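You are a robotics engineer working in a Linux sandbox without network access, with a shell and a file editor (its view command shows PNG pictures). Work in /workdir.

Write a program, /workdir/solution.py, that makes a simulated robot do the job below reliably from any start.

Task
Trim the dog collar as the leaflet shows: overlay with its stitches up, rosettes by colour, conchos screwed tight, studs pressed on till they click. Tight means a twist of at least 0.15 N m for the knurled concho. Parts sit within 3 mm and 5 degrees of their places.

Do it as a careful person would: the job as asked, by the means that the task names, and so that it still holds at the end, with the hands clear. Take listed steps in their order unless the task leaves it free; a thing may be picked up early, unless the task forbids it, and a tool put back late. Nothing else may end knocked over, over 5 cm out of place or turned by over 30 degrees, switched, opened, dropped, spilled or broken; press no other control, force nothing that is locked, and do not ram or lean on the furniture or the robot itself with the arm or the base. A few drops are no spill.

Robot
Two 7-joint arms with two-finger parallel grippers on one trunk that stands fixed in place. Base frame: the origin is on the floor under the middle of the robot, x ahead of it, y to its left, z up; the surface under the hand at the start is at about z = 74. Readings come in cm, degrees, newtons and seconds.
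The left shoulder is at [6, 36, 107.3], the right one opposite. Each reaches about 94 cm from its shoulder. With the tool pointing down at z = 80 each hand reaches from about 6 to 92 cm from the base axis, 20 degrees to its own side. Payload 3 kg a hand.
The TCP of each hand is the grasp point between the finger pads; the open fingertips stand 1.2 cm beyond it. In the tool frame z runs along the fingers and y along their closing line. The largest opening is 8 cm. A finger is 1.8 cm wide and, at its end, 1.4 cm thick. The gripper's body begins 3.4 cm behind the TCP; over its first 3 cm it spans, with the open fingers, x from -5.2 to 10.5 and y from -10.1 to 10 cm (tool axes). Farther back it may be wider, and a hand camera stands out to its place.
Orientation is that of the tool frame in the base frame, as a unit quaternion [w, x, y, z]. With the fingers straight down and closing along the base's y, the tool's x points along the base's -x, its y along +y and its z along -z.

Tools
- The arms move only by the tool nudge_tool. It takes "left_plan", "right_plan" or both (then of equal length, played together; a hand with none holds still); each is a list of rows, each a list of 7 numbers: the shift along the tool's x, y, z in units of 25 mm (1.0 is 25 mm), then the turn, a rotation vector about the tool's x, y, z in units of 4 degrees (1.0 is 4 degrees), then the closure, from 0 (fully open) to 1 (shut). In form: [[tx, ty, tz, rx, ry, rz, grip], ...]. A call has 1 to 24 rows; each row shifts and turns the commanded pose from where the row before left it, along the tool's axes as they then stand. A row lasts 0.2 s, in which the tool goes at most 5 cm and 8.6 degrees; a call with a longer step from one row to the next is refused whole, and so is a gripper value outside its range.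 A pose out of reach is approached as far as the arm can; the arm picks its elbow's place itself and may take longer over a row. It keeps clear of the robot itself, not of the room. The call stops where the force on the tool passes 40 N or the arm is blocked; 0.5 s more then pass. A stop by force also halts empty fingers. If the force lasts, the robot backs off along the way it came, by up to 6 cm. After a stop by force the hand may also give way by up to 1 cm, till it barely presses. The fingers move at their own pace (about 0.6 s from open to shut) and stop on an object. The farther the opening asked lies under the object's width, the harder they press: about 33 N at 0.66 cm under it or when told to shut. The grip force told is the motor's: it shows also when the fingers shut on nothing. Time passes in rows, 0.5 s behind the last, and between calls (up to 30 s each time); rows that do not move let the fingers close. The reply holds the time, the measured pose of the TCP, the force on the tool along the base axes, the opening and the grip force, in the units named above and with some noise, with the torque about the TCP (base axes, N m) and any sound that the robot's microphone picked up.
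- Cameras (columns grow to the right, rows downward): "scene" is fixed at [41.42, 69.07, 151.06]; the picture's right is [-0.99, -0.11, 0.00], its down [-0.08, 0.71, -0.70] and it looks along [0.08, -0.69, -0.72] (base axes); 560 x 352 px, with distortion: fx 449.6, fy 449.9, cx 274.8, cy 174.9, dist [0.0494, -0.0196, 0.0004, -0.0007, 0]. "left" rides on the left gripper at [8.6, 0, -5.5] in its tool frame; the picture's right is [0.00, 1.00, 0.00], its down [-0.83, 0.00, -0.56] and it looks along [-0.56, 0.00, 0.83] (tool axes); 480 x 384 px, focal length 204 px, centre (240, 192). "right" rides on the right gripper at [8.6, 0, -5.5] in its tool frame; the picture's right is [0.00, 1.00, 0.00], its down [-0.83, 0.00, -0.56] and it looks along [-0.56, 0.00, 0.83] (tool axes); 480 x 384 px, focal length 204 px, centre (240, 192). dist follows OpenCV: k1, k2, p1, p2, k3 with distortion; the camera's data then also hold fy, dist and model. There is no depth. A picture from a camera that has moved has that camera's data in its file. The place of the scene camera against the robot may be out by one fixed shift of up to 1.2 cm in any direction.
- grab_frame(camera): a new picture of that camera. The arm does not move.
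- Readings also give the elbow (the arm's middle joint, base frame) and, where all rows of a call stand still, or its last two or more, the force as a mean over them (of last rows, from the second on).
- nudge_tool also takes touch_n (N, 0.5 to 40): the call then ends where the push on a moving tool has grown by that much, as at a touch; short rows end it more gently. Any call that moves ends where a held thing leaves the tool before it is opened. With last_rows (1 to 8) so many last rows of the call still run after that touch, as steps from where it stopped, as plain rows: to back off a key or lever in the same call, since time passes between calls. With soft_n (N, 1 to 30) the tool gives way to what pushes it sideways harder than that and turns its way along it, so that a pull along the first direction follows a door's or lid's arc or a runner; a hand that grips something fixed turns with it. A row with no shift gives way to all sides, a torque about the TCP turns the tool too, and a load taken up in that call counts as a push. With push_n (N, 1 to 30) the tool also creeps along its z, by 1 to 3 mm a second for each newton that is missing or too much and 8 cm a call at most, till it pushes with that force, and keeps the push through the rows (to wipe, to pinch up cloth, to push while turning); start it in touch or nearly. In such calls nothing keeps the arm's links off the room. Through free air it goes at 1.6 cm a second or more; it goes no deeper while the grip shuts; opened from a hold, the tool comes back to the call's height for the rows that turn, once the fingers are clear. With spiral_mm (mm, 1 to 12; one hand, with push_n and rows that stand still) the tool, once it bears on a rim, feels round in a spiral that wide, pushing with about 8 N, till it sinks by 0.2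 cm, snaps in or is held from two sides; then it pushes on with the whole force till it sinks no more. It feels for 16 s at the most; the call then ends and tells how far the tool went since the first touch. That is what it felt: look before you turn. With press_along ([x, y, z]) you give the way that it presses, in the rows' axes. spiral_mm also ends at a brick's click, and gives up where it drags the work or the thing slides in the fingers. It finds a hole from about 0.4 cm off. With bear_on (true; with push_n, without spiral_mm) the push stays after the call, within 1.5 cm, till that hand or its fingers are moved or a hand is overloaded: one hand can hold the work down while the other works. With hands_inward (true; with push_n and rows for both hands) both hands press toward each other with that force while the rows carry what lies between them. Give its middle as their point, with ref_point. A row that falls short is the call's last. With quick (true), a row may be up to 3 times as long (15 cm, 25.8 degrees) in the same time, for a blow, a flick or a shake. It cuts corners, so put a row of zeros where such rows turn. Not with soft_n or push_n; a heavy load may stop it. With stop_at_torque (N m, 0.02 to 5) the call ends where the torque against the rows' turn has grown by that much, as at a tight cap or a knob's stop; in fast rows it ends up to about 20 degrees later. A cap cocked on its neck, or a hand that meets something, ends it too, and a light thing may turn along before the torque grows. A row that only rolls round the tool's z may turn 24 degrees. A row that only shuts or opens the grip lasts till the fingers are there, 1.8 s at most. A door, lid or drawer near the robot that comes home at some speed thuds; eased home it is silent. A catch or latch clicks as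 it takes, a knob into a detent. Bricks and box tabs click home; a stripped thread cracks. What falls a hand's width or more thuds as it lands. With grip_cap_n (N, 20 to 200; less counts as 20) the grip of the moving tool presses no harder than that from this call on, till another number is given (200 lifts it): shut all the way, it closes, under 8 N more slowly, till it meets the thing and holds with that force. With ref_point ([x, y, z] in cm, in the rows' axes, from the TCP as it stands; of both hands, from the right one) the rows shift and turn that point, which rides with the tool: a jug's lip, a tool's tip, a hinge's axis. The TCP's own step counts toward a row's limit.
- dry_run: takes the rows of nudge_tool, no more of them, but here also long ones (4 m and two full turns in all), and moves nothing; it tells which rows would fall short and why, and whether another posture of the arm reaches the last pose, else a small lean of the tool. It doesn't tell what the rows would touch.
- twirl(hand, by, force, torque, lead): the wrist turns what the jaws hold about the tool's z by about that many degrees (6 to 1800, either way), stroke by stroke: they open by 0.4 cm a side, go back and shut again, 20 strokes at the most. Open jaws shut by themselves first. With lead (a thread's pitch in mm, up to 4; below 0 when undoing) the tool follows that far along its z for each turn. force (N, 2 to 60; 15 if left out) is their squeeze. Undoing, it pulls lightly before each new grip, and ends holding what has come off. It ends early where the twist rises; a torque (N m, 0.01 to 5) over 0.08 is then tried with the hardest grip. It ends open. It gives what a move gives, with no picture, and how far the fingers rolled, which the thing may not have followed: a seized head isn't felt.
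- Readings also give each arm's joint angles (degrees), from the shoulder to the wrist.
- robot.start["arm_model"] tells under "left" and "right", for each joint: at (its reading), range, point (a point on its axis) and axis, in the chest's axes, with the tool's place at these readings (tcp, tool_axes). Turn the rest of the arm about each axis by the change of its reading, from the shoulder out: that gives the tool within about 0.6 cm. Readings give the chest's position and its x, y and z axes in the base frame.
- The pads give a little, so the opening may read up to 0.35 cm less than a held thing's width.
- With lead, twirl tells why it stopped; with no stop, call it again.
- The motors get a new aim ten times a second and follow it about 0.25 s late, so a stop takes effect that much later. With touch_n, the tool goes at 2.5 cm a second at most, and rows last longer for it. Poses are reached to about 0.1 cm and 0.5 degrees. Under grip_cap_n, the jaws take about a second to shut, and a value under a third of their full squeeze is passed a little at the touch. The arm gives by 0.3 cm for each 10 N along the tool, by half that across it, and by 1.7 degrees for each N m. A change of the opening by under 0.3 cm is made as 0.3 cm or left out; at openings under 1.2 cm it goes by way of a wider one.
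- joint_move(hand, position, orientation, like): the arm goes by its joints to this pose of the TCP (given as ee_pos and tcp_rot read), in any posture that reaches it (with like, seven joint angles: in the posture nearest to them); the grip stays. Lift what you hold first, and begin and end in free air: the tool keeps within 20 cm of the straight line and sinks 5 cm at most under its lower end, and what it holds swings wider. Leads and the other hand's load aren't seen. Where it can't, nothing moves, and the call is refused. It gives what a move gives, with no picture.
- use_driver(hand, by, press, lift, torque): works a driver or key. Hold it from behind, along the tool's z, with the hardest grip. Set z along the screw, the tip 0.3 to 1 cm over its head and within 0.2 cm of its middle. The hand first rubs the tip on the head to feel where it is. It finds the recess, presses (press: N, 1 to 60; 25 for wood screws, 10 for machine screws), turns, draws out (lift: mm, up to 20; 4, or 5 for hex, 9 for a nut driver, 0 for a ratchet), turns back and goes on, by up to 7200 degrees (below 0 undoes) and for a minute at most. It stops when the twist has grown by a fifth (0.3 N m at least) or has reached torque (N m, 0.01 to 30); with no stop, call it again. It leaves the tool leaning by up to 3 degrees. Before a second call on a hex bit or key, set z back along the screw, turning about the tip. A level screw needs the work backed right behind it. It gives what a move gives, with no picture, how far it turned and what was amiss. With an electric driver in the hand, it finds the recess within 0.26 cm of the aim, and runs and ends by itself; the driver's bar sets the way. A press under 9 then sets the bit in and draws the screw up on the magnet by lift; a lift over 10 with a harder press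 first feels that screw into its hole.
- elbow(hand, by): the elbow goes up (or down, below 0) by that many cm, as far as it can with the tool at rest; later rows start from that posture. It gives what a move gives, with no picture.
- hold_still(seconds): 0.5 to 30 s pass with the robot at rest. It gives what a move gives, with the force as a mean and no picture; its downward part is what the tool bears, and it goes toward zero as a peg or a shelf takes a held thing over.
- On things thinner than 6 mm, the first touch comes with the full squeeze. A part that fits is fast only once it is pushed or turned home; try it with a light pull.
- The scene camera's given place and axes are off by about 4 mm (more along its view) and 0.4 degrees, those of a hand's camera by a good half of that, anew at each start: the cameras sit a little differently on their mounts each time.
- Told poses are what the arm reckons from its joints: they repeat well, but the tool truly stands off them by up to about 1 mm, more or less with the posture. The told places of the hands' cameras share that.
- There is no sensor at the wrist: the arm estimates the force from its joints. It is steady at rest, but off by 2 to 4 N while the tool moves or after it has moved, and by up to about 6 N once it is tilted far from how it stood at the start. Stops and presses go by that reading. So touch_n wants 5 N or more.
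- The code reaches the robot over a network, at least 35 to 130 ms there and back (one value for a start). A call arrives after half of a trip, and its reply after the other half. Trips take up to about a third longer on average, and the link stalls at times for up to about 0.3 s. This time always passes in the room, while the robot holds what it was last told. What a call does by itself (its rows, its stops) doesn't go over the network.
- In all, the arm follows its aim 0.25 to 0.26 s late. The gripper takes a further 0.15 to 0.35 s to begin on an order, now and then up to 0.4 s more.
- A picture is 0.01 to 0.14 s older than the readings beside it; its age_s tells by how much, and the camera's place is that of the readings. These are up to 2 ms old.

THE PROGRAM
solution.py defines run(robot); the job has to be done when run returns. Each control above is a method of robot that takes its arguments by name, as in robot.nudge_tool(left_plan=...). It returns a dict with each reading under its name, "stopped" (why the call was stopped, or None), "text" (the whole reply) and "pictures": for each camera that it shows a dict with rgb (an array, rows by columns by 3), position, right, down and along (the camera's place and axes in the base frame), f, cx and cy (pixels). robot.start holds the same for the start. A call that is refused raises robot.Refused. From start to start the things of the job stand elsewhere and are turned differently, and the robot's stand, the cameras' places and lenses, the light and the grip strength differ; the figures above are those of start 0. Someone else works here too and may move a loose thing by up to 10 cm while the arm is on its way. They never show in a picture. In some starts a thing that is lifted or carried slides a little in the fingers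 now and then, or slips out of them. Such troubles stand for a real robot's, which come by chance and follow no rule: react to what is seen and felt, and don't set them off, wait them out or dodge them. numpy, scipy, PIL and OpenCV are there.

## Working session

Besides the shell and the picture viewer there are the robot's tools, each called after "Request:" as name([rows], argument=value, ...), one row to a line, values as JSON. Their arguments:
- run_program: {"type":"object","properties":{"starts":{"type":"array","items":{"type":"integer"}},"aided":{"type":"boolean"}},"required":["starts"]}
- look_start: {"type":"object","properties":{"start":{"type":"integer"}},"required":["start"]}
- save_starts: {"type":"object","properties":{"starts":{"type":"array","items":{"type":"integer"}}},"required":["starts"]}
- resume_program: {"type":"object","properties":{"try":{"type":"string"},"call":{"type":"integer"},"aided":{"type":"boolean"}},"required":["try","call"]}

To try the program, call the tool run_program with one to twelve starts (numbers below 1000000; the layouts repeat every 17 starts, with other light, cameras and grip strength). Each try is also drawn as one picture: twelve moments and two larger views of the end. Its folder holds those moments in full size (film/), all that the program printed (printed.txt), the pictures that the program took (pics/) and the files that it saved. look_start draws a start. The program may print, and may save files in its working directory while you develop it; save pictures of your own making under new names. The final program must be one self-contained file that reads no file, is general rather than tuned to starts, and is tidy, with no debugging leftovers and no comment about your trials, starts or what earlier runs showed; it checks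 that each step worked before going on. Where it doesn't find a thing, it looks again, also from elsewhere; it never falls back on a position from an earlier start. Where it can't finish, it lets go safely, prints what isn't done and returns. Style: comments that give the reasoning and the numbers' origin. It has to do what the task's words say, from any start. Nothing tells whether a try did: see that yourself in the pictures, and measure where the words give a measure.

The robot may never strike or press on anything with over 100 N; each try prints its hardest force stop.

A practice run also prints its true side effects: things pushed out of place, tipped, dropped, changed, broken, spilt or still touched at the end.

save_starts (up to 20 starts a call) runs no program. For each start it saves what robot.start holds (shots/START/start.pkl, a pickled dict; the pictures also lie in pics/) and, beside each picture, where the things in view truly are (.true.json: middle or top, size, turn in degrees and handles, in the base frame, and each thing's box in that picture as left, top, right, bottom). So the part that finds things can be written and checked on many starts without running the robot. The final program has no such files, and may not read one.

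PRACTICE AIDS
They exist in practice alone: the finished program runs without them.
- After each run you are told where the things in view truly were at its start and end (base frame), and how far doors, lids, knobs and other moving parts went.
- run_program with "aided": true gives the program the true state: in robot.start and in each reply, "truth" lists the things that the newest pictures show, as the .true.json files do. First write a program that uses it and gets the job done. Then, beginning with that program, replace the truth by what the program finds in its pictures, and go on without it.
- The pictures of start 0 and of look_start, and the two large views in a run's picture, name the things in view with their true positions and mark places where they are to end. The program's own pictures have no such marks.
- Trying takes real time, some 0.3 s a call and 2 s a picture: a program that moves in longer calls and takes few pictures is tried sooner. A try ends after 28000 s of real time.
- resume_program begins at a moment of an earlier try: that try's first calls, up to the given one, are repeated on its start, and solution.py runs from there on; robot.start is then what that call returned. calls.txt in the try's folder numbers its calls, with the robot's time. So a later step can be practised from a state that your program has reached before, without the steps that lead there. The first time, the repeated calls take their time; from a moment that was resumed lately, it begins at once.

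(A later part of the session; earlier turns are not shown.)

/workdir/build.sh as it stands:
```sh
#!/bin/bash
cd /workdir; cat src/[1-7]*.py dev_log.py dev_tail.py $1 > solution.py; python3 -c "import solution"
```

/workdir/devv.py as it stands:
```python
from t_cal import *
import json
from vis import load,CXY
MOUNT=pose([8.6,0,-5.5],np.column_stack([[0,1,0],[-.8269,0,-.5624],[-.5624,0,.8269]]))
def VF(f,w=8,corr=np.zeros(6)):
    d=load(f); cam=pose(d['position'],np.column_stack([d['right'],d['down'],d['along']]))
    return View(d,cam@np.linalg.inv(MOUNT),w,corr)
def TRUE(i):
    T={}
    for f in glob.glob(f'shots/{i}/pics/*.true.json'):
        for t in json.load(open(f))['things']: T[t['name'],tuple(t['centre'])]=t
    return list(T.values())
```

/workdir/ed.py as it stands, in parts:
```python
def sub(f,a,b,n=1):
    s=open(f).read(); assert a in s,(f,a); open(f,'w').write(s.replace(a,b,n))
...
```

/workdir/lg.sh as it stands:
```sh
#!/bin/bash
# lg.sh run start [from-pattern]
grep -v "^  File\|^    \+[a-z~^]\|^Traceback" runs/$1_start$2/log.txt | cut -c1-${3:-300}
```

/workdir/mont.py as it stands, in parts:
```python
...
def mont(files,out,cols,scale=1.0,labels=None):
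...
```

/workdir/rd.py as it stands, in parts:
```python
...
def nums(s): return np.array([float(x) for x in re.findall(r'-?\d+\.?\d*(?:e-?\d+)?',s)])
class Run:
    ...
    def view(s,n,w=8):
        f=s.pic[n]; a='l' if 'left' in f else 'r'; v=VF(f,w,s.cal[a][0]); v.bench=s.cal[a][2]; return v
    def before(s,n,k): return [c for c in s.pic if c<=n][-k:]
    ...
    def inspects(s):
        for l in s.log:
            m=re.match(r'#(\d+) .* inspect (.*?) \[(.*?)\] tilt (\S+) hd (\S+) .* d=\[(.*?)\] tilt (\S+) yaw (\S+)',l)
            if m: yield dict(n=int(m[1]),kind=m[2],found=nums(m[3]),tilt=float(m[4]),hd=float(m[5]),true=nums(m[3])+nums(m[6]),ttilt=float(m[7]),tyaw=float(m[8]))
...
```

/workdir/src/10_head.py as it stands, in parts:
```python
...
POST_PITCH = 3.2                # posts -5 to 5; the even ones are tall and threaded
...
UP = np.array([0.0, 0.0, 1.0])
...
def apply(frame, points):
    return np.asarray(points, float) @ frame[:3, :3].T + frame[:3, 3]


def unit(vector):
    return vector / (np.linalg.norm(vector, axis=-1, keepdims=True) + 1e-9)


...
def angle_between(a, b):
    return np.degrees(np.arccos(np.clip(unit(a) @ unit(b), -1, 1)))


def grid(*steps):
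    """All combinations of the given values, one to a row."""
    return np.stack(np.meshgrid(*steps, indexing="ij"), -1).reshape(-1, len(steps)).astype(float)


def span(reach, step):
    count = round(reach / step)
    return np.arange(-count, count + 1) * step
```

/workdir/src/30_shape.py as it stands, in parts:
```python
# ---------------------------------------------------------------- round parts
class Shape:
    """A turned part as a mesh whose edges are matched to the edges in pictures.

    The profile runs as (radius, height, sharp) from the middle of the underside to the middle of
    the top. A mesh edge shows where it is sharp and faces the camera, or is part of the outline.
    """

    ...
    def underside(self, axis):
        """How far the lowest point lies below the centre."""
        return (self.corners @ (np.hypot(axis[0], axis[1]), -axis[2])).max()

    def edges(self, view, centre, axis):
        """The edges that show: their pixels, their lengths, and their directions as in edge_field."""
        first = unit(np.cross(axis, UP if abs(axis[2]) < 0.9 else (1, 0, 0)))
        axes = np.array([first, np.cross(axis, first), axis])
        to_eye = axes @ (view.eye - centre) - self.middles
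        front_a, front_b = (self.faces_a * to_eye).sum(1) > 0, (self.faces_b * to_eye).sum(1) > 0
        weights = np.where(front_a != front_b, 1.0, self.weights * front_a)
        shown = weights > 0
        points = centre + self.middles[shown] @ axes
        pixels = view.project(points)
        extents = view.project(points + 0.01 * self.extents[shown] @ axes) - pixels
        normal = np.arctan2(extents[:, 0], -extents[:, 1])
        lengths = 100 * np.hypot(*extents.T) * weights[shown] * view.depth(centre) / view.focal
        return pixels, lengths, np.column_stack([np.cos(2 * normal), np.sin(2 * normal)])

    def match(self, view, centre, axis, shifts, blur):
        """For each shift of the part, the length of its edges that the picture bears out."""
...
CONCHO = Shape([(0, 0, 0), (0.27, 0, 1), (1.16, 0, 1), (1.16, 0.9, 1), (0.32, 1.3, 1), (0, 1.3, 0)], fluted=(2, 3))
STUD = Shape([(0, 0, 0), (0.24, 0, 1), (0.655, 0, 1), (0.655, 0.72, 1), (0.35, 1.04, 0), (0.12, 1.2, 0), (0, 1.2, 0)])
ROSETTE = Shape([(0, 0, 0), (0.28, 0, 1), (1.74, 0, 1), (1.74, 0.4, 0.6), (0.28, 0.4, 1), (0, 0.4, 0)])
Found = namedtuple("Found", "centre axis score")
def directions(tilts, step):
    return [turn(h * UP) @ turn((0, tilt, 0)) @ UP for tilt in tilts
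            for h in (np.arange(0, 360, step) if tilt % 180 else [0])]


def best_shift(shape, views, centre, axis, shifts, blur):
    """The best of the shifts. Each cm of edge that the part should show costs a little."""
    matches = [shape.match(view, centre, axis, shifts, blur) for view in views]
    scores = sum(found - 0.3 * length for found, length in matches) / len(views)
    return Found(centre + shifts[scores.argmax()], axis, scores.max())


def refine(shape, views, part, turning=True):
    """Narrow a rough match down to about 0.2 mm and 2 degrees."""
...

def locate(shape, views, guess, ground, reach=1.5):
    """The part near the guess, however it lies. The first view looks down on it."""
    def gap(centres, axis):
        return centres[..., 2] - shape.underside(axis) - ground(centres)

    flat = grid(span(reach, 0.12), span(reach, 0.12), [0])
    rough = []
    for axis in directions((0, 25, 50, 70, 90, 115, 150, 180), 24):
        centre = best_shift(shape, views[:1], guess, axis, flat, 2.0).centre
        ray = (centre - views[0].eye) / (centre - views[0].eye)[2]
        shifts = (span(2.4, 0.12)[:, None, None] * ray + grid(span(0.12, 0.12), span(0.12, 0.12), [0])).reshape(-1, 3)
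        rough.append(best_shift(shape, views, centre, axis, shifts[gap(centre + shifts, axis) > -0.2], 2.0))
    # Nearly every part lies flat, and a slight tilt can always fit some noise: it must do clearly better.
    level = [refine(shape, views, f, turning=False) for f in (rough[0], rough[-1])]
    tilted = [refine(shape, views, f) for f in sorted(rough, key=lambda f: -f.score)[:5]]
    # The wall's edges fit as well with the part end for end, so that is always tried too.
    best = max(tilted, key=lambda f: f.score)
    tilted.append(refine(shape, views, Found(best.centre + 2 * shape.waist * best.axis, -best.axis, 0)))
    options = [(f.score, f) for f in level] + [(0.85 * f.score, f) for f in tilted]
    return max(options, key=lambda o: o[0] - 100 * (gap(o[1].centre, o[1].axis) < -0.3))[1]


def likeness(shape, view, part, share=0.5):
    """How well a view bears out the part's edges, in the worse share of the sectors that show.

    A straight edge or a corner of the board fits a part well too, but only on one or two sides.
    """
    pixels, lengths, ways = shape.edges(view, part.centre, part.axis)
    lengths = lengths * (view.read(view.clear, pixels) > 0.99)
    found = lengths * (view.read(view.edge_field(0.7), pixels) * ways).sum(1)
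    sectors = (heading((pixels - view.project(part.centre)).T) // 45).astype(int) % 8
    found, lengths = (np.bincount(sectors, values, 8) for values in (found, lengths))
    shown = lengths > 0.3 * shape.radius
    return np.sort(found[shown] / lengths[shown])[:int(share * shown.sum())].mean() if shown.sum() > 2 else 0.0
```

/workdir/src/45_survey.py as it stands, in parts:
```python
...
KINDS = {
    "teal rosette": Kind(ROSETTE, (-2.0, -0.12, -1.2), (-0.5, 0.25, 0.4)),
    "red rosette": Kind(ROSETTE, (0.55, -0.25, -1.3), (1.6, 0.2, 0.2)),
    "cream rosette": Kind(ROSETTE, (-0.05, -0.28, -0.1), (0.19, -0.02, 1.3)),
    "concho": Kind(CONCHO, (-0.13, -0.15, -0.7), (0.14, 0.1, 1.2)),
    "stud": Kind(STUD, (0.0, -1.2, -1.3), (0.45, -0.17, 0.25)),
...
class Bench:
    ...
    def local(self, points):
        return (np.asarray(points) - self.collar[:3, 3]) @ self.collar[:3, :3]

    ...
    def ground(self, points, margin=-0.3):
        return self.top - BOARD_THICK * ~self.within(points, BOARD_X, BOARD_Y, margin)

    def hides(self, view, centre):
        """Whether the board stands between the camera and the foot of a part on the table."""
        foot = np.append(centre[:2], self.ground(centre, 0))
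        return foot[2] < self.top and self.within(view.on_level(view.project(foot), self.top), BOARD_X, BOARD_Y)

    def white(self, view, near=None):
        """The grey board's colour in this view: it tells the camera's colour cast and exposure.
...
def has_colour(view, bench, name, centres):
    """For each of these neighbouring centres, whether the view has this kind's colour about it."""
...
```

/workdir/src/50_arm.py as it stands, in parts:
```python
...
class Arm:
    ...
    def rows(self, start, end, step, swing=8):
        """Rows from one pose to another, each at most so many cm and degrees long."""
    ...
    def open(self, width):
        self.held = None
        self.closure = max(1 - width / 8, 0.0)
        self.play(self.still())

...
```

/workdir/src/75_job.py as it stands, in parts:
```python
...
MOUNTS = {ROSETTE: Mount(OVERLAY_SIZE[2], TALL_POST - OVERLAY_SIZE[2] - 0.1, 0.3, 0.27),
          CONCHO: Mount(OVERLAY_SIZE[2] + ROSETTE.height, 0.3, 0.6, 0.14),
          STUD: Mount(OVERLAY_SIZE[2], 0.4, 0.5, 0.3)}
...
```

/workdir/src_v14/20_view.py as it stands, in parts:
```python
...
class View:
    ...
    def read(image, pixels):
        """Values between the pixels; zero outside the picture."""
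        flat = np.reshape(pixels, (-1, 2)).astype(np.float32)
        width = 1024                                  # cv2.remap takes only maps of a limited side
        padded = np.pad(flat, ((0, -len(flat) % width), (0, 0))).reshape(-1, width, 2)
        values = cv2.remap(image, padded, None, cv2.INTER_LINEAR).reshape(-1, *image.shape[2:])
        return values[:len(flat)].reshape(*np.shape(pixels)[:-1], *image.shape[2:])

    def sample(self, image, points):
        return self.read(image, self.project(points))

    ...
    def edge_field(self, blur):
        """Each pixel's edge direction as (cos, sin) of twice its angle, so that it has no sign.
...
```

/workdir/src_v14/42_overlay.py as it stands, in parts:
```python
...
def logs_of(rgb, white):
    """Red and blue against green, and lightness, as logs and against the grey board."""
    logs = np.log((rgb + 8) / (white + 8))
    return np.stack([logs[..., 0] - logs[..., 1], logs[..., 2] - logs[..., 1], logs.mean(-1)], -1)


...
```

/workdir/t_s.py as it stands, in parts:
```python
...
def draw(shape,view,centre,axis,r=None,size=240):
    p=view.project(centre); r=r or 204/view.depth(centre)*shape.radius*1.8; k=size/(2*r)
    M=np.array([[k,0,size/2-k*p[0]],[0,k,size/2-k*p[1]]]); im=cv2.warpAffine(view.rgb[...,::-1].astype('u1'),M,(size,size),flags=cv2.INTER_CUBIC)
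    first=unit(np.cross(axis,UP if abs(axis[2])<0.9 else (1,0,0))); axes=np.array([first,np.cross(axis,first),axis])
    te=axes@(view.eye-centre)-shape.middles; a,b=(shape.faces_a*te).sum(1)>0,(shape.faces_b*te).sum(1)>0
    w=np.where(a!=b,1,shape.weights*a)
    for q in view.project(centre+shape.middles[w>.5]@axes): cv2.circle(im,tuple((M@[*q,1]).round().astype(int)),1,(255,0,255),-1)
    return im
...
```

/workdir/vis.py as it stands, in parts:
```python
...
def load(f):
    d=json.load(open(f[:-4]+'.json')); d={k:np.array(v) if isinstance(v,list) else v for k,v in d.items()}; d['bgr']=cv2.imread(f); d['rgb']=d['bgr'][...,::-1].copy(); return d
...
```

```bash
cd /workdir && cat > t_g.py <<'E'
from rd import *
from t_s import draw
ims=[]; rows=[]
def stats(v,shape,post):
    c=apply(v.bench.collar,(0,post*POST_PITCH,MOUNTS[shape].seat+shape.height/2))
    a=best_shift(shape,[v],c,UP,grid(span(0.12,0.03),[0],span(0.5,0.02)),0.7)
    h={ROSETTE:0.2,CONCHO:0.4,STUD:0.3}[shape]
    ring=c+h*UP+0.6*shape.radius*np.array(directions([90],30))
    col=np.median(logs_of(v.sample(v.rgb,ring),v.bench.white(v,c)),axis=0)
    return likeness(shape,v,a),likeness(shape,v,a,1),*col,(a.centre-c)[2]
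for r in sorted(glob.glob('runs/01[346]*')):
    r=r[5:]; R=Run(r)
    for l in R.log:
        m=re.match(r'#(\d+) .* sat (\S+) .* TRUE (\w+).* d=\[(.*?)\]',l)
        if not m or int(m[1]) not in R.pic: continue
        n,post=int(m[1]),int(m[2]); shape={'brass':STUD,'knurled':CONCHO}.get(m[3],ROSETTE); v=R.view(n,2*shape.radius+0.9)
        side=1 if 'left' in R.pic[n] else -1
        rows.append((m[3]+' on',r,n,stats(v,shape,post)))
        if shape is ROSETTE:
            rows.append(('knurled off '+m[3],r,n,stats(v,CONCHO,post)))
            if side==1 and post>-4: rows.append(('ros off',r,n,stats(v,ROSETTE,post-2)))
        if shape is STUD and post>-5: rows.append(('brass off',r,n,stats(v,STUD,post-2)))
import itertools
for k,g in itertools.groupby(sorted(rows,key=lambda x:x[0]),lambda x:x[0]):
    a=np.array([x[3] for x in g]); print('%-20s'%k,len(a),'min',a.min(0),'med',np.median(a,0),'max',a.max(0))
E
python3 t_g.py
```

```text
brass off            30 min [-0.118  0.074  0.381 -0.608 -0.832 -0.5  ] med [ 0.027  0.194  0.564 -0.546 -0.493  0.26 ] max [ 0.22   0.381  0.687 -0.241 -0.117  0.5  ]
brass on             32 min [ 0.193  0.423  0.211 -0.851 -0.485  0.   ] med [ 0.681  0.974  0.294 -0.776 -0.291  0.16 ] max [ 0.967  1.255  0.34  -0.706 -0.206  0.3  ]
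cream on             5 min [ 0.585  0.828  0.045 -0.113  0.264 -0.1  ] med [ 0.696  0.907  0.064 -0.097  0.386 -0.04 ] max [ 0.748  1.021  0.083 -0.086  0.464  0.02 ]
knurled off cream    5 min [-0.05   0.158  0.051 -0.139  0.291 -0.44 ] med [-0.031  0.164  0.063 -0.107  0.417 -0.34 ] max [ 0.003  0.181  0.127 -0.084  0.434  0.06 ]
knurled off red      13 min [-0.014  0.12   0.497 -0.292 -0.773 -0.34 ] med [ 0.026  0.169  0.866 -0.147 -0.68  -0.26 ] max [ 0.071  0.181  0.975  0.003 -0.139  0.12 ]
knurled off teal     13 min [-0.029  0.139 -0.638 -0.11  -0.526 -0.5  ] med [ 0.012  0.182 -0.468 -0.015 -0.396 -0.34 ] max [ 0.079  0.204 -0.015  0.038  0.095 -0.22 ]
knurled on           20 min [ 0.217  0.369 -0.01  -0.06  -0.045 -0.26 ] med [ 0.467  0.672  0.023 -0.031  0.033  0.29 ] max [0.725 0.82  0.044 0.015 0.189 0.42 ]
red on               13 min [ 0.273  0.564  0.56  -0.064 -0.805 -0.16 ] med [ 0.408  0.701  0.989 -0.035 -0.725  0.   ] max [ 0.524  0.806  1.057  0.052 -0.304  0.1  ]
ros off              12 min [-0.149  0.032  0.386 -0.58  -0.421 -0.36 ] med [-0.098  0.083  0.449 -0.463 -0.143  0.29 ] max [-0.009  0.184  0.55  -0.419 -0.023  0.5  ]
teal on              13 min [ 0.472  0.737 -1.2    0.02  -0.622 -0.18 ] med [ 0.565  0.793 -1.047  0.041 -0.473 -0.06 ] max [ 0.64   0.87  -0.643  0.058 -0.037  0.   ]
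```

```bash
cd /workdir && for s in 12 5 102; do echo == $s; grep -n -B2 -A1 "lies where" runs/016_start$s/log.txt | cut -c1-230; done; cat > t_m.py <<'E'
from rd import *
from t_s import draw
import sys
def after(R,n,k): return [c for c in R.pic if c>n][:k]
R=Run('016_start12'); print(after(R,402,8))
E
python3 t_m.py
```

```text
== 12
31-#394 t495 56:58 r pick [0.1  0.   0.94] [0.41 0.   0.91] yaw 90 pitch -24 w 2.17 33.5 j56 [89.6, 25.1]
32-#402 t509 57:26 r put_down [40.02  6.59 76.37] pitch 52 j56 [54.8, 99.8]
33:Once more: no concho lies where one was seen.
34-#431 t545 58:09 l loose tea(7,6)1.1 red(7,14)1.0 tea(7,22)0.9 stu(-17,-11)0.6 stu(-5,-14)0.6 stu(-13,-16)0.5 stu(-7,-8)0.5 stu(-10,-19)0.5 con(-15,15)0.5 stu(-7,-18)0.5 con(-6,13)0.4 con(-7,22)0.3 con(-7,8)0.3 cre(7,-22)1.5 red
--
109-#969 t1208 21:07 l put_down [44.55  3.4  76.03] pitch -1 j56 [-33.5, 23.5]
110-#974 t1215 21:15 l loose cre(7,-22)1.2 red(7,-14)1.0 red(7,14)1.0 tea(7,22)0.9 tea(7,6)0.9 stu(-8,-3)0.8 con(-12,3)0.7 con(-7,7)0.7 con(-6,12)0.5 con(-15,15)0.4 con(-7,22)0.4 con(6,20)0.2 stu(12,-11)0.2 con(-18,35)0.3
111:Once more: no stud lies where one was seen.
112-#998 t1244 21:44 l loose cre(7,-22)1.4 red(7,-14)1.2 red(7,14)0.9 tea(7,6)0.8 stu(0,-3)0.7 stu(11,-11)0.3 tea(7,22)0.9 stu(-8,-3)0.8 con(-12,3)0.7 con(-7,7)0.7 con(-6,12)0.5 con(-15,15)0.4 con(-7,22)0.4 con(6,20)0.2 con(-18,35
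== 5
8-#99 t117 47:59 r thread True sunk 1.17 of 1.10 col
9-#103 t120 48:06 r overlay TRUE overlay  d=[ 0.07 -0.08 -0.04] tilt 0 yaw -90.0
10:Once more: no concho lies where one was seen.
11-#127 t145 48:40 r loose cre(7,-22)1.6 red(7,-14)1.2 tea(7,6)0.9 stu(12,-11)0.4 stu(-13,-18)0.8 stu(-20,-16)0.7 stu(-8,-8)0.6 stu(-20,-6)0.6 stu(-7,-18)0.6 stu(-9,-13)0.6 con(-11,15)0.6 con(-17,11)0.5 con(-6,10)0.5 tea(7,22)0.9 
--
23-#235 t261 51:55 r sat 5 0.26 TRUE brass st d=[0.01 0.02 0.1 ] tilt 0 yaw 89.0
24-   #243 nudge_tool t270 [52.1, 17.6, 78.6] F [-2.7, -2.3, 13.1] w 0.0 ['heard: snap']
25:Once more: no stud lies where one was seen.
26-#269 t298 52:57 r loose cre(7,-22)1.4 red(7,-14)1.4 tea(7,6)0.9 red(7,14)0.8 stu(11,-11)0.3 tea(7,22)0.8 con(-17,11)0.8 con(-11,15)0.5 con(-7,29)0.5 con(-6,10)0.4 stu(-13,-18)0.8 stu(-20,-16)0.7 stu(-20,-6)0.6 stu(-7,-18)0.6 st
== 102
27-#315 t367 54:15 r pick [-0.04  0.    0.72] [ 0.  0. -1.] yaw 90 pitch 0 w 2.18 40.8 j56 [-16.3, 38.3]
28-#323 t377 54:34 r put_down [43.55 17.97 76.08] pitch 0 j56 [-16.8, 38.4]
29:Once more: no stud lies where one was seen.
30-#350 t412 55:14 l loose cre(7,-22)1.4 red(7,-14)1.1 tea(7,6)1.0 red(7,14)1.0 tea(7,22)0.9 stu(-10,-5)1.1 stu(-7,-13)1.0 stu(-7,-18)0.8 con(-9,11)0.4 con(-8,19)0.4 stu(-13,-14)0.7 stu(-18,-7)0.6 con(-11,28)0.5 con(-17,35)0.3 stu
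--
39-#427 t488 57:24 l sat 3 0.12 TRUE brass st d=[0.05 0.04 0.11] tilt 0 yaw 90.0
40-   #435 nudge_tool t497 [57.05, 11.02, 78.63] F [-1.7, 2.3, 13.0] w 0.0 ['heard: snap']
41:Once more: no stud lies where one was seen.
42-#461 t525 58:25 l loose cre(7,-22)1.5 red(7,-14)1.1 stu(-16,-23)0.7 stu(-18,-7)0.6 stu(-7,-18)0.5 con(-10,11)0.5 con(-14,6)0.4 stu(-18,-18)0.4 con(11,-11)0.3 con(-14,15)0.3 tea(7,6)1.0 red(7,14)1.0 tea(7,22)0.9 con(-8,19)0.4 co
[410, 413, 416, 419, 423, 426, 431, 434]
```

```bash
cd /workdir && cat > t_m.py <<'E'
from rd import *
from t_s import draw
import sys
def after(R,n,k): return [c for c in R.pic if c>n][:k]
ims=[]
R=Run('016_start12'); vs=[R.view(n) for n in after(R,402,6)]; b=vs[0].bench; g=np.array([40.02,6.59,76.37])
for V in (vs[:3],vs):
    f=locate(CONCHO,V,g,b.ground); print(f, [round(likeness(CONCHO,v,f),2) for v in vs],[round(likeness(CONCHO,v,f,1),2) for v in vs],[has_colour(v,b,'concho',f.centre[None])[0] for v in vs])
ims+=[draw(CONCHO,v,f.centre,f.axis,size=200) for v in vs]
R=Run('016_start5')
print([l for l in R.log if ' loose ' in l][2][:400])
for n in (103,243):
    cs=after(R,n,7); print(cs); ims+=[cv2.resize(cv2.imread(R.pic[c]),(200,160)) for c in cs[:6]]
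mont(ims,'view/a.png',6,1.0)
E
python3 t_m.py; grep " loose " runs/016_start5/log.txt | head -4 | cut -c1-420
```

```text
Found(centre=array([41.092,  7.119, 76.65 ]), axis=array([-0.682, -0.45 ,  0.577]), score=np.float64(-1.4963987229209528)) [0.0, np.float64(0.07), np.float64(0.68), np.float64(-0.01), 0.0, 0.0] [0.0, np.float64(0.36), np.float64(0.83), np.float64(0.25), 0.0, 0.0] [np.False_, np.True_, np.False_, np.True_, np.False_, np.False_]
Found(centre=array([46.733,  9.429, 77.983]), axis=array([ 0.23 ,  0.462, -0.857]), score=np.float64(-7.261402102198045)) [np.float64(0.01), 0.0, np.float64(-0.01), np.float64(0.1), 0.0, 0.0] [np.float64(0.07), 0.0, np.float64(0.11), np.float64(0.31), 0.0, 0.0] [np.True_, np.True_, np.True_, np.True_, np.False_, np.False_]
#42 t53 46:20 r loose cre(8,-22)1.4 red(7,-14)0.9 stu(-13,-18)0.8 stu(-19,-15)0.7 stu(-7,-8)0.6 stu(-19,-6)0.6 stu(-7,-18)0.6 stu(-9,-12)0.6 con(-10,16)0.6 con(-17,11)0.5 con(-6,10)0.5 con(10,-14)0.3 tea(8,23)0.9 red(8,15)0.9 tea(8,6)0.9 con(-6,30)0.4 con(-20,17)0.3 con(10,14)0.2 con(10,6)0.2
[106, 109, 112, 115, 119, 122, 127]
[248, 251, 254, 257, 261, 264, 269]
#8 t9 45:30 l loose cre(7,-22)1.6 red(7,-14)1.3 tea(7,7)1.2 red(7,15)1.1 tea(7,23)0.9 stu(-9,-12)1.0 stu(-7,-18)0.9 stu(-7,-7)0.9 con(-6,11)0.6
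#11 t13 45:36 l loose tea(8,23)0.9 red(8,15)0.9 tea(8,6)0.9 con(-17,11)0.9 con(-10,16)0.8 stu(-19,-6)0.7 stu(-8,-13)0.5 stu(-7,-8)0.5 con(-6,11)0.5 con(-6,30)0.4 con(-20,17)0.3 con(10,14)0.2 con(10,6)0.2 cre(7,-22)1.6 red(7,-14)1.3 stu(-7,-18)0.9
#42 t53 46:20 r loose cre(8,-22)1.4 red(7,-14)0.9 stu(-13,-18)0.8 stu(-19,-15)0.7 stu(-7,-8)0.6 stu(-19,-6)0.6 stu(-7,-18)0.6 stu(-9,-12)0.6 con(-10,16)0.6 con(-17,11)0.5 con(-6,10)0.5 con(10,-14)0.3 tea(8,23)0.9 red(8,15)0.9 tea(8,6)0.9 con(-6,30)0.4 con(-20,17)0.3 con(10,14)0.2 con(10,6)0.2
#127 t145 48:40 r loose cre(7,-22)1.6 red(7,-14)1.2 tea(7,6)0.9 stu(12,-11)0.4 stu(-13,-18)0.8 stu(-20,-16)0.7 stu(-8,-8)0.6 stu(-20,-6)0.6 stu(-7,-18)0.6 stu(-9,-13)0.6 con(-11,15)0.6 con(-17,11)0.5 con(-6,10)0.5 tea(7,22)0.9 red(7,14)0.9 con(-6,30)0.4 con(-20,16)0.3 con(10,14)0.2
```

View /workdir/view/a.png

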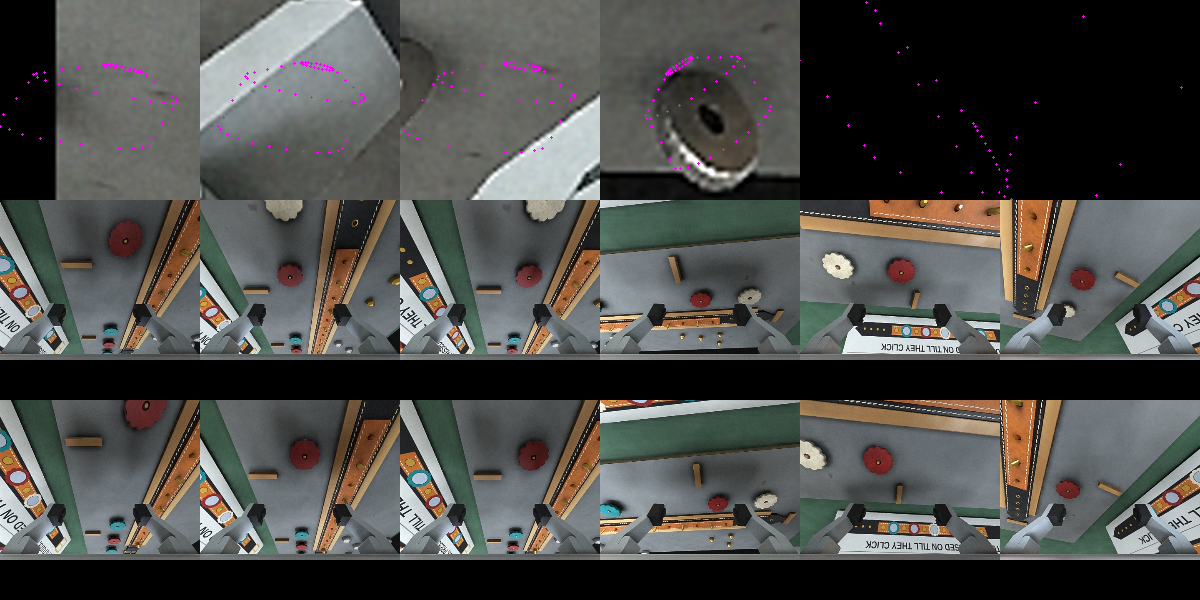

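```bash
cd /workdir && ./lg.sh 016 104 200 | grep -v " loose " | sed -n 1,24p; cat > t_m.py <<'E'
from rd import *
from t_s import draw
R=Run('016_start104')
I=[i for i in R.inspects() if i['kind']=='concho'][0]; print(I)
vs=[R.view(n) for n in R.before(I['n'],6)]; b=vs[0].bench
ims=[]
for ax in (UP,-UP):
  for V in (vs[:3],vs):
    g=I['true']
    f=best_shift(CONCHO,V,g,ax,grid(span(.3,.06),span(.3,.06),span(.9,.06)),1.0); f=refine(CONCHO,V,f,turning=False)
    print(ax,len(V),f.centre,round(f.score,2),b.local(f.centre),np.array([likeness(CONCHO,v,f) for v in vs]))
  ims+=[draw(CONCHO,v,f.centre,f.axis,size=200) for v in vs]
mont(ims,'view/a.png',6,1.0)
E
python3 t_m.py
```

```text
#37 t44 46:15 l cal [-0.2   0.03  0.06 -0.12 -0.11  0.31] mid 0.00 [61.96 -8.65 75.78] yaw 0.03
#68 t84 47:08 r cal [-0.14  0.09  0.22  0.1  -0.31 -0.07] mid 0.02 [61.94 -8.33 75.91] yaw 0.03
#72 t90 47:14 r colours ['teal rosette', 'red rosette', 'cream rosette', 'red rosette', 'teal rosette']
#91 t108 47:45 r pick [-0.04 -0.    0.76] [ 0.01  0.   -1.  ] yaw 90 pitch 0 w 2.52 30.3 j56 [-12.9, 48.6]
#99 t118 48:08 r thread True sunk 1.16 of 1.10 col
#103 t122 48:18 r overlay TRUE overlay  d=[-0.04 -0.07 -0.06] tilt 0 yaw -90.0
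#122 t145 48:48 r inspect concho [43.64 11.02 75.68] tilt 180 hd -180 [1.7  0.67 0.63 0.57 0.78 0.58] TRUE knurled  d=[ 0.06 -0.12  0.42] tilt 0 yaw -104.0
#134 t158 49:05 r pick [-0.17  0.    1.22] [0.47 0.   0.88] yaw 0 pitch -28 w 2.2 30.0 j56 [-34.5, 10.4]
#142 t171 49:31 r put_down [49.97  6.68 76.5 ] pitch 52 j56 [18.1, 98.4]
#163 t195 50:05 r inspect concho [50.48  6.81 76.5 ] tilt 92 hd 0 [1.05 0.44 0.28 0.43 0.78 0.77] TRUE knurled  d=[ 0.12 -0.11  0.  ] tilt 90 yaw -90.0
#176 t214 50:29 r pick [ 0.18 -0.    0.55] [ 0.95  0.   -0.31] yaw 180 pitch -20 w 2.16 30.4 j56 [-20.6, 57.8]
#185 t230 51:11 r put_down [51.54  5.16 76.67] pitch 48 j56 [16.9, 94.1]
#196 t240 51:26 r inspect concho [51.78  5.2  76.11] tilt 0 hd 0 [1.15 0.56 0.41] TRUE knurled  d=[ 0.02 -0.1  -0.01] tilt 0 yaw 68.0
#207 t251 51:41 r pick [-0.04 -0.    0.73] [ 0.01  0.   -1.  ] yaw 90 pitch 0 w 2.16 30.1 j56 [-18.7, 33.4]
#215 t261 52:02 r put_down [48.42 12.72 76.09] pitch 0 j56 [-19.1, 37.7]
#225 t268 52:15 r inspect stud [ 57.34 -17.69  76.06] tilt 0 hd 0 [1.57 0.9  0.96] TRUE brass st d=[ 0.06 -0.11 -0.06] tilt 0 yaw 8.0
#236 t281 52:31 r pick [-0.    0.    0.72] [-0.  0. -1.] yaw 0 pitch -0 w 1.2 29.8 j56 [0.7, 23.7]
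#245 t292 52:55 r thread True sunk 0.39 of 0.40 col [-0.06 -0.09  0.01] TRUE brass st d=[ 0.06 -0.01 -0.12] tilt 1 yaw 98.0
#250 t296 53:03 r sat 5 0.30 TRUE brass st d=[ 0.06 -0.07  0.08] tilt 0 yaw 98.0
   #259 nudge_tool t306 [62.02, 7.65, 78.6] F [-7.1, -4.6, 18.4] w 0.0 ['heard: snap']
#270 t317 53:47 r inspect stud [ 51.55 -21.39  76.06] tilt 0 hd 0 [1.52 0.96 0.94] TRUE brass st d=[ 0.05 -0.11 -0.06] tilt 0 yaw 67.0
#281 t327 54:00 r pick [-0.04 -0.    0.82] [-0. -0. -1.] yaw 90 pitch -0 w 1.12 30.1 j56 [-19.4, 18.3]
#290 t338 54:24 r thread True sunk 0.40 of 0.40 col [ 0.01 -0.01  0.01] TRUE brass st d=[ 0.02 -0.11 -0.01] tilt 0 yaw 67.0
#295 t342 54:31 r sat 3 0.18 TRUE brass st d=[ 0.06 -0.07  0.08] tilt 0 yaw 66.0
{'n': 122, 'kind': 'concho', 'found': array([43.64, 11.02, 75.68]), 'tilt': 180.0, 'hd': -180.0, 'true': array([43.7, 10.9, 76.1]), 'ttilt': 0.0, 'tyaw': -104.0}
[0. 0. 1.] 3 [43.64  11.02  76.085] 11.57 [-18.29   19.36    0.175] [1.131 0.623 0.443 0.537 0.913 0.619]
[0. 0. 1.] 6 [43.64  11.02  76.085] 10.57 [-18.29   19.36    0.175] [1.131 0.623 0.443 0.537 0.913 0.619]
[-0. -0. -1.] 3 [43.64 11.02 75.68] 11.73 [-18.29  19.36  -0.23] [1.706 0.668 0.629 0.566 0.783 0.574]
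[-0. -0. -1.] 6 [43.64 11.02 75.68] 10.64 [-18.29  19.36  -0.23] [1.706 0.668 0.629 0.566 0.783 0.574]
```

View /workdir/view/a.png

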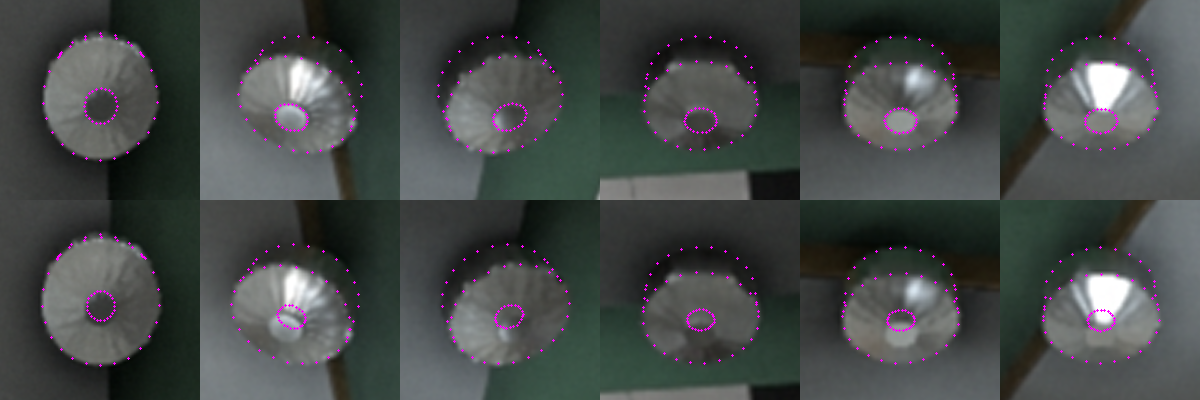

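```bash
cd /workdir && cat ed.py && python3 - <<'E'
from ed import *
f='src/30_shape.py'
sub(f,'''    def edges(self, view, centre, axis):
        """The edges that show: their pixels, their lengths, and their directions as in edge_field."""
        first = unit(np.cross(axis, UP if abs(axis[2]) < 0.9 else (1, 0, 0)))
        axes = np.array([first, np.cross(axis, first), axis])
        to_eye''','''    def clearance(self, centre, axis, ground):
        """The least height of the part over the ground; below zero where it would cut into it."""
        points = centre + self.middles @ axes_about(axis)
        return (points[:, 2] - ground(points)).min()

    def edges(self, view, centre, axis):
        """The edges that show: their pixels, their lengths, and their directions as in edge_field."""
        axes = axes_about(axis)
        to_eye''')
sub(f,'''# ---------------------------------------------------------------- round parts
''','''# ---------------------------------------------------------------- round parts
def axes_about(axis):
    first = unit(np.cross(axis, UP if abs(axis[2]) < 0.9 else (1, 0, 0)))
    return np.array([first, np.cross(axis, first), axis])


''')
s=open(f).read()
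a=s.index('def locate('); b=s.index('def likeness(')
s=s[:a]+'''def locate(shape, views, guess, ground, reach=1.5):
    """The part near the guess, however it lies. The first view looks down on it."""
    flat = grid(span(reach, 0.12), span(reach, 0.12), [0])
    rough = []
    for axis in directions((0, 25, 50, 70, 90, 115, 150, 180), 24):
        centre = best_shift(shape, views[:1], guess, axis, flat, 2.0).centre
        ray = (centre - views[0].eye) / (centre - views[0].eye)[2]
        shifts = (span(2.4, 0.12)[:, None, None] * ray + grid(span(0.12, 0.12), span(0.12, 0.12), [0])).reshape(-1, 3)
        above = centre[2] + shifts[:, 2] - shape.underside(axis) > ground(centre + shifts) - 0.2
        rough.append(best_shift(shape, views, centre, axis, shifts[above], 2.0))
    level = [refine(shape, views, f, turning=False) for f in (rough[0], rough[-1])]
    tilted = [refine(shape, views, f) for f in sorted(rough, key=lambda f: -f.score)[:5]]
    # The wall's edges fit as well with the part end for end, so that is always tried too.
    for options in (level, tilted):
        best = max(options, key=lambda f: f.score)
        other = Found(best.centre + 2 * shape.waist * best.axis, -best.axis, 0)
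        options.append(refine(shape, views, other, turning=options is tilted))

    def credit(part):
        # Nearly every part lies flat, and a slight tilt can always fit some noise: it must do clearly better.
        # And a part rests on the ground: it doesn't cut into it, and floats only on a peg or another part.
        gap = shape.clearance(part.centre, part.axis, ground)
        doubt = 0.15 * (abs(part.axis[2]) < 1) + 0.5 * np.clip(abs(gap) - 0.15, 0, 0.3) + max(-gap - 0.3, 0)
        return part.score - doubt * abs(part.score)

    return max(level + tilted, key=credit)


'''+s[b:]
open(f,'w').write(s)
E
./build.sh; cat > t_m.py <<'E'
from rd import *
import time,sys
from multiprocessing import Pool
def job(r):
    R=Run(r); out=[]
    prev=0
    for I in R.inspects():
        l=[l for l in R.log if l.startswith('#%d '%I['n']) and 'inspect' in l][0]
        k=len(nums(re.findall(r'\[(.*?)\]',l)[1]))
        shape=KINDS[I['kind']].shape
        if np.linalg.norm(I['true']-I['found'])>1: continue
        cs=R.before(I['n'],6 if k>3 else 3)
        vs=[R.view(n) for n in cs]; b=vs[0].bench
        vs=vs[:3]+[v for v in vs[3:] if not b.hides(v,I['true'])]
        g=I['true']+(0.3,-0.3,0.1); res=[]
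        for V in ([vs[:3],vs] if k>3 else [vs]):
            f=locate(shape,V,g,b.ground); t=angle_between(f.axis,UP)
            res.append((round(t),(f.centre-I['true']).round(2),round(shape.clearance(f.centre,f.axis,b.ground),2)))
        t=res[-1][0]
        if shape is ROSETTE: t=min(t,180-t)
        bad=abs(t-I['ttilt'])>8 or abs(res[-1][1]).max()>0.25
        if bad or k>3: out.append(f"{'BAD' if bad else '   '} {r} {I['n']} {I['kind']} true {I['ttilt']} {res}")
    return out,len(list(R.inspects()))
with Pool(2) as p:
    for o,n in p.imap(job,[r[5:] for r in sorted(glob.glob('runs/01[46]*'))]): print(n,*o,sep='\n')
E
time python3 t_m.py | sed 's/np.float64//g; s/array//g'
```

```text
def sub(f,a,b,n=1):
    s=open(f).read(); assert a in s,(f,a); open(f,'w').write(s.replace(a,b,n))
def between(f,a,b,new):
    s=open(f).read(); i=s.index(a); j=s.index(b,i) if b else len(s); open(f,'w').write(s[:i]+new+s[j:])
12
BAD 014_start102 204 cream rosette true 0.0 [(162, ([0.16, 6.97, 0.69]), (0.92))]
BAD 014_start102 235 red rosette true 0.0 [(47, ([-1.26, -0.92,  1.47]), (1.0))]
BAD 014_start102 313 concho true 0.0 [(119, ([ 1.7 , -5.  ,  1.96]), (1.48))]
BAD 014_start102 346 concho true 47.0 [(164, ([-0.07, -2.43, -0.08]), (0.37))]
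BAD 014_start102 404 concho true 0.0 [(121, ([ 1.8 , -7.57,  2.41]), (1.95))]
BAD 014_start102 435 concho true 180.0 [(70, ([-0.24, -1.96,  0.79]), (0.14))]
BAD 014_start102 464 concho true 90.0 [(137, ([ 0.31, -0.48, -0.19]), (-0.1))]
18
BAD 014_start104 118 teal rosette true 0.0 [(158, ([-0.13,  0.21, -0.52]), (-0.37))]
BAD 014_start104 151 red rosette true 0.0 [(165, ([-0.14, -0.16, -0.17]), (0.14))]
BAD 014_start104 215 red rosette true 0.0 [(46, ([-1.83, -1.07,  2.26]), (1.85))]
BAD 014_start104 281 concho true 0.0 [(156, ([-0.92, -0.43,  0.45]), (0.5))]
BAD 014_start104 314 concho true 0.0 [(180, ([-1.1 , -0.93, -0.16]), (-0.14))]
BAD 014_start104 462 stud true 0.0 [(0, ([-0.66, -0.89,  1.57]), (1.53))]
BAD 014_start104 565 stud true 0.0 [(0, ([ 1.16, -0.59,  2.05]), (2.02))]
BAD 014_start104 599 stud true 0.0 [(56, ([ 0.98, -1.6 ,  1.  ]), (0.68))]
BAD 014_start104 634 stud true 90.0 [(105, ([ 2.21, -1.67,  0.41]), (0.31))]
12
BAD 014_start114 152 red rosette true 0.0 [(180, ([-0.19,  0.29,  0.  ]), (0.75))]
BAD 014_start114 217 red rosette true 0.0 [(55, ([-1.48, -1.02,  1.4 ]), (0.85))]
BAD 014_start114 251 teal rosette true 0.0 [(172, ([-0.18,  0.28,  0.04]), (0.59))]
BAD 014_start114 397 concho true 0.0 [(146, ([ 3.73, -4.56,  1.84]), (1.61))]
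28
BAD 014_start5 118 teal rosette true 0.0 [(160, ([ 0.02,  0.06, -0.44]), (-0.24))]
BAD 014_start5 214 red rosette true 0.0 [(51, ([-1.35, -1.18,  0.39]), (-0.11))]
BAD 014_start5 277 concho true 0.0 [(157, ([ 0.51, -5.22,  2.77]), (2.71))]
BAD 014_start5 310 concho true 0.0 [(150, ([-1.09, -2.22,  0.23]), (0.09))]
BAD 014_start5 341 concho true 0.0 [(152, ([-2.55, -1.6 , -0.83]), (0.47))]
BAD 014_start5 372 concho true 0.0 [(91, ([ 0.58, -6.58,  2.9 ]), (2.4))]
BAD 014_start5 409 concho true 52.0 [(110, ([ 0.57,  0.03, -0.41]), (-0.43))]
BAD 014_start5 466 concho true 90.0 [(178, ([ 1.23, -0.04, -0.53]), (-0.13))]
BAD 014_start5 536 concho true 180.0 [(133, ([-0.83, -4.55,  2.1 ]), (1.75))]
BAD 014_start5 605 concho true 90.0 [(135, ([-0.49, -3.62,  1.84]), (1.91))]
BAD 014_start5 674 concho true 0.0 [(149, ([-0.61, -2.4 ,  0.12]), (-0.03))]
BAD 014_start5 889 stud true 0.0 [(22, ([3.79, 0.07, 1.88]), (0.23))]
BAD 014_start5 1014 stud true 0.0 [(86, ([ 1.22, -2.76,  2.35]), (0.86))]
BAD 014_start5 1076 stud true 0.0 [(76, ([ 0.51, -2.3 ,  2.33]), (1.02))]
BAD 014_start5 1193 stud true 0.0 [(75, ([ 0.53, -2.18,  2.35]), (1.04))]
BAD 014_start5 1308 stud true 0.0 [(86, ([ 1.19, -2.38,  2.42]), (0.93))]
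20
    016_start102 125 concho true 180.0 [(180, ([ 0.07,  0.02, -0.02]), (-0.02)), (180, ([ 0.09,  0.01, -0.02]), (-0.02))]
    016_start102 166 concho true 180.0 [(180, ([ 0.05, -0.04, -0.02]), (-0.02)), (180, ([ 0.06, -0.05, -0.01]), (-0.01))]
    016_start102 208 concho true 90.0 [(89, ([ 0.07, -0.03,  0.03]), (-0.09)), (89, ([ 0.07, -0.02,  0.05]), (-0.07))]
    016_start102 245 concho true 45.0 [(47, ([0.01, 0.03, 0.09]), (-0.05)), (47, ([0.01, 0.03, 0.09]), (-0.05))]
11
    016_start104 122 concho true 0.0 [(0, ([-0.06,  0.12, -0.03]), (-0.04)), (0, ([-0.06,  0.11, -0.01]), (-0.02))]
    016_start104 163 concho true 90.0 [(92, ([-0.13,  0.11,  0.02]), (-0.1)), (92, ([-0.13,  0.11, -0.01]), (-0.13))]
    016_start104 433 stud true 90.0 [(92, ([-0.08,  0.09,  0.05]), (-0.06)), (90, ([-0.08,  0.11,  0.03]), (-0.08))]
22
    016_start12 126 concho true 180.0 [(180, ([-0.02,  0.07, -0.07]), (0.06)), (180, ([ 0.02,  0.13, -0.14]), (-0.01))]
    016_start12 167 concho true 180.0 [(180, ([-0.01,  0.05, -0.09]), (0.04)), (180, ([ 0.02,  0.1 , -0.16]), (-0.03))]
    016_start12 209 concho true 180.0 [(180, ([ 0.01,  0.05, -0.12]), (0.01)), (180, ([ 0.05,  0.08, -0.14]), (-0.01))]
    016_start12 251 concho true 180.0 [(180, ([-0.05,  0.04, -0.15]), (-0.02)), (180, ([-0.03,  0.04, -0.12]), (0.0))]
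    016_start12 293 concho true 180.0 [(180, ([ 0.09,  0.03, -0.07]), (0.06)), (180, ([ 0.11,  0.06, -0.09]), (0.04))]
    016_start12 335 concho true 180.0 [(180, ([ 0.03,  0.03, -0.07]), (0.06)), (180, ([ 0.06,  0.05, -0.08]), (0.05))]
    016_start12 381 concho true 180.0 [(180, ([ 0.07,  0.07, -0.06]), (0.06)), (180, ([ 0.09,  0.1 , -0.07]), (0.06))]
    016_start12 450 concho true 90.0 [(90, ([-0.02, -0.09, -0.01]), (-0.11)), (90, ([-0.01, -0.08,  0.01]), (-0.09))]
    016_start12 1017 stud true 0.0 [(180, ([ 0.02, -0.1 , -0.39]), (0.47)), (0, ([ 0.02, -0.13,  0.05]), (0.91))]
8
    016_start5 146 concho true 53.0 [(55, ([-0.03,  0.08,  0.06]), (-0.1)), (54, ([-0.01,  0.11,  0.01]), (-0.15))]
real	0m46.204s
user	1m23.560s
sys	0m0.766s
```

```bash
cd /workdir && grep inspect runs/014_start5/log.txt | head -3 | cut -c1-200; sed -i 's/cs=R.before(I\[.n.\],6 if k>3 else 3)/cs=R.before(I["n"],k if "014" in r else 6 if k>3 else 3)/' t_m.py; sed -n 1,30p runs/014_start5/calls.txt | head -3; grep -n "def inspect" -A22 runs/014_start5/solution.py | head -40
```

```text
#118 t131 42:37 r inspect teal rosette [59.03  7.53 76.38] tilt 0 hd 0 [0.66 0.62] TRUE teal lea d=[-0.03 -0.03  0.03] tilt 0 yaw -90.0
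#151 t166 43:21 l inspect red rosette [58.98 15.58 76.44] tilt 0 hd 0 [0.64 0.87] TRUE red leat d=[ 0.02 -0.08 -0.04] tilt 0 yaw -90.0
#185 t206 44:24 r inspect cream rosette [ 59.09 -20.42  76.34] tilt 0 hd 0 [0.7  0.78] TRUE cream le d=[-0.09 -0.08  0.06] tilt 0 yaw -90.0
1 1.2 s nudge_tool
2 4.4 s nudge_tool
3 6.2 s nudge_tool
995:    def inspect(self, loose):
996-        """Look at the part from above and from the side; its pose, and the two views."""
997-        arm, shape = self.arm, KINDS[loose.kind].shape
998-        self.loose = [part for part in self.loose if part is not loose]
999-        self.tried.append(loose.centre)
1000-        upright = Found(np.append(loose.centre[:2], arm.bench.ground(loose.centre) + 1), UP, 0)
1001-        likely = next(grips(arm, shape, upright, self.obstacles()), None)
1002-        above = aim(np.append(loose.centre[:2], arm.bench.top + TRAVEL), arm.yaw_of(likely.tool) if likely else 0)
1003-        beside = min((apply(above, (-5, y, 0)) for y in (-5.5, 5.5)), key=lambda p: abs(arm.stretch(p) - 50))
1004-        views = [arm.look_from(place, arm.yaw_of(above)) for place in (apply(above, (-CAMERA_OUT, 0, 0)), beside)]
1005-        part = locate(shape, views, loose.centre, arm.bench.ground)
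1006-        if (likeness(shape, views[0], part) < FAINT or likeness(shape, views[1], part) < 0.12
1007-                or not has_colour(views[0], arm.bench, loose.kind, part.centre[None])):
1008-            raise Trouble(f"no {loose.kind} lies where one was seen")
1009-        return self.settled(shape, part), views
1010-
1011-    def settled(self, shape, part):
1012-        """The part as it has to lie: flat if nearly so, and on the ground if close to it."""
1013-        axis = -part.axis if shape is ROSETTE and part.axis[2] < 0 else part.axis
1014-        if abs(axis[2]) > np.cos(np.radians(LEVEL)):
1015-            axis = UP * np.sign(axis[2])
1016-            resting = self.arm.bench.ground(part.centre, 0) + shape.height / 2
1017-            if abs(part.centre[2] - resting) < 0.3:
```

```bash
cd /workdir && time python3 t_m.py | sed 's/np.float64//g; s/array//g' | grep -v "016_"
```

```text
12
18
12
BAD 014_start114 152 red rosette true 0.0 [(180, ([-0.19,  0.28,  0.03]), (0.77))]
BAD 014_start114 251 teal rosette true 0.0 [(180, ([-0.19,  0.27, -0.05]), (0.7))]
28
20
11
22
8
real	0m38.729s
user	1m7.512s
sys	0m0.422s
```

```bash
cd /workdir && ./lg.sh 016 5 200 | grep -v " loose " | sed -n 5,16p; sed -n 160,185p runs/016_start5/calls.txt | tr '\n' ';'; python3 - <<'E'
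import pickle
d=pickle.load(open('shots/0/start.pkl','rb'))
import numpy as np
m=d['arm_model']['left']
print(m if not isinstance(m,dict) else {k:(v if k!='joints' else [ (j['at'],j['range'],j['point'],j['axis']) for j in v]) for k,v in m.items()})
E
```

```text
#99 t117 47:59 r thread True sunk 1.17 of 1.10 col
#103 t120 48:06 r overlay TRUE overlay  d=[ 0.07 -0.08 -0.04] tilt 0 yaw -90.0
Once more: no concho lies where one was seen.
#146 t167 49:09 r inspect concho [32.48 18.02 75.22] tilt 54 hd -175 [0.64 0.33 0.56 0.91 0.7  0.49] TRUE knurled  d=[ 0.02 -0.12 -0.02] tilt 53 yaw 81.0
#157 t179 49:25 r pick [-0.25 -0.    0.23] [ 0.81 -0.   -0.59] yaw -2 pitch -0 w 2.17 23.9 j56 [5.3, 29.0]
#165 t191 49:56 r put_down [41.45 23.9  76.53] pitch 48 j56 [14.3, 96.6]
Once more: the right arm fell short.
#181 t208 50:19 r inspect concho [41.56 24.   76.09] tilt 0 hd 0 [0.98 0.44 0.62] TRUE knurled  d=[ 0.04 -0.1   0.01] tilt 0 yaw 69.0
#192 t219 50:34 r pick [ 0.01 -0.    0.73] [ 0.  0. -1.] yaw 90 pitch 0 w 2.17 23.6 j56 [-32.2, 46.8]
#200 t229 50:55 r put_down [41.66 24.21 76.1 ] pitch 0 j56 [-31.5, 47.3]
#210 t236 51:07 r inspect stud [45.   -6.45 76.04] tilt 0 hd 0 [1.92 1.06 0.9 ] TRUE brass st d=[ 0.   -0.05 -0.04] tilt 0 yaw 90.0
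#221 t247 51:21 r pick [-0.02  0.    0.8 ] [-0. -0. -1.] yaw 90 pitch -0 w 1.19 24.1 j56 [-33.0, 21.9]
160 182.6 s nudge_tool;161 184.0 s nudge_tool;162 187.8 s nudge_tool;163 188.9 s nudge_tool;164 190.1 s nudge_tool;165 191.4 s nudge_tool;166 192.3 s nudge_tool;167 193.5 s nudge_tool;168 194.6 s nudge_tool;169 195.8 s nudge_tool;170 197.6 s nudge_tool;171 199.5 s nudge_tool;172 199.5 s grab_frame;173 203.6 s nudge_tool;174 204.3 s nudge_tool;175 204.3 s grab_frame;176 205.4 s nudge_tool;177 206.2 s nudge_tool;178 206.2 s grab_frame;179 207.2 s nudge_tool;180 207.9 s nudge_tool;181 208.0 s grab_frame;182 208.6 s dry_run;183 209.5 s nudge_tool;184 210.3 s nudge_tool;185 211.6 s nudge_tool;{'at': [8.57, 12.97, 4.72, 106.92, -1.22, 60.19, 13.79], 'range': [[-164.0, 164.0], [-99.0, 99.0], [-164.0, 164.0], [6.0, 174.0], [-164.0, 164.0], [-33.0, 179.0], [-209.0, 119.0]], 'point': [[6.0, 36.0, 0.0], [6.0, 36.0, 0.0], [13.01, 34.94, 30.79], [20.83, 33.08, 28.95], [57.21, 24.34, 17.0], [57.21, 24.34, 17.0], [65.75, 22.24, 6.29]], 'axis': [[0.0, 0.0, -1.0], [0.149, 0.9888, 0.0], [-0.2219, 0.0334, -0.9745], [0.2278, 0.9735, -0.0185], [-0.8425, 0.2066, 0.4976], [0.2382, 0.9712, 0.0], [0.0004, -0.0001, 1.0]], 'slides': [False, False, False, False, False, False, False], 'tcp': [65.75, 22.24, -3.71], 'tool_axes': [[-1.0, -0.0001, 0.0004], [-0.0001, 1.0, 0.0001], [-0.0004, 0.0001, -1.0]]}
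```

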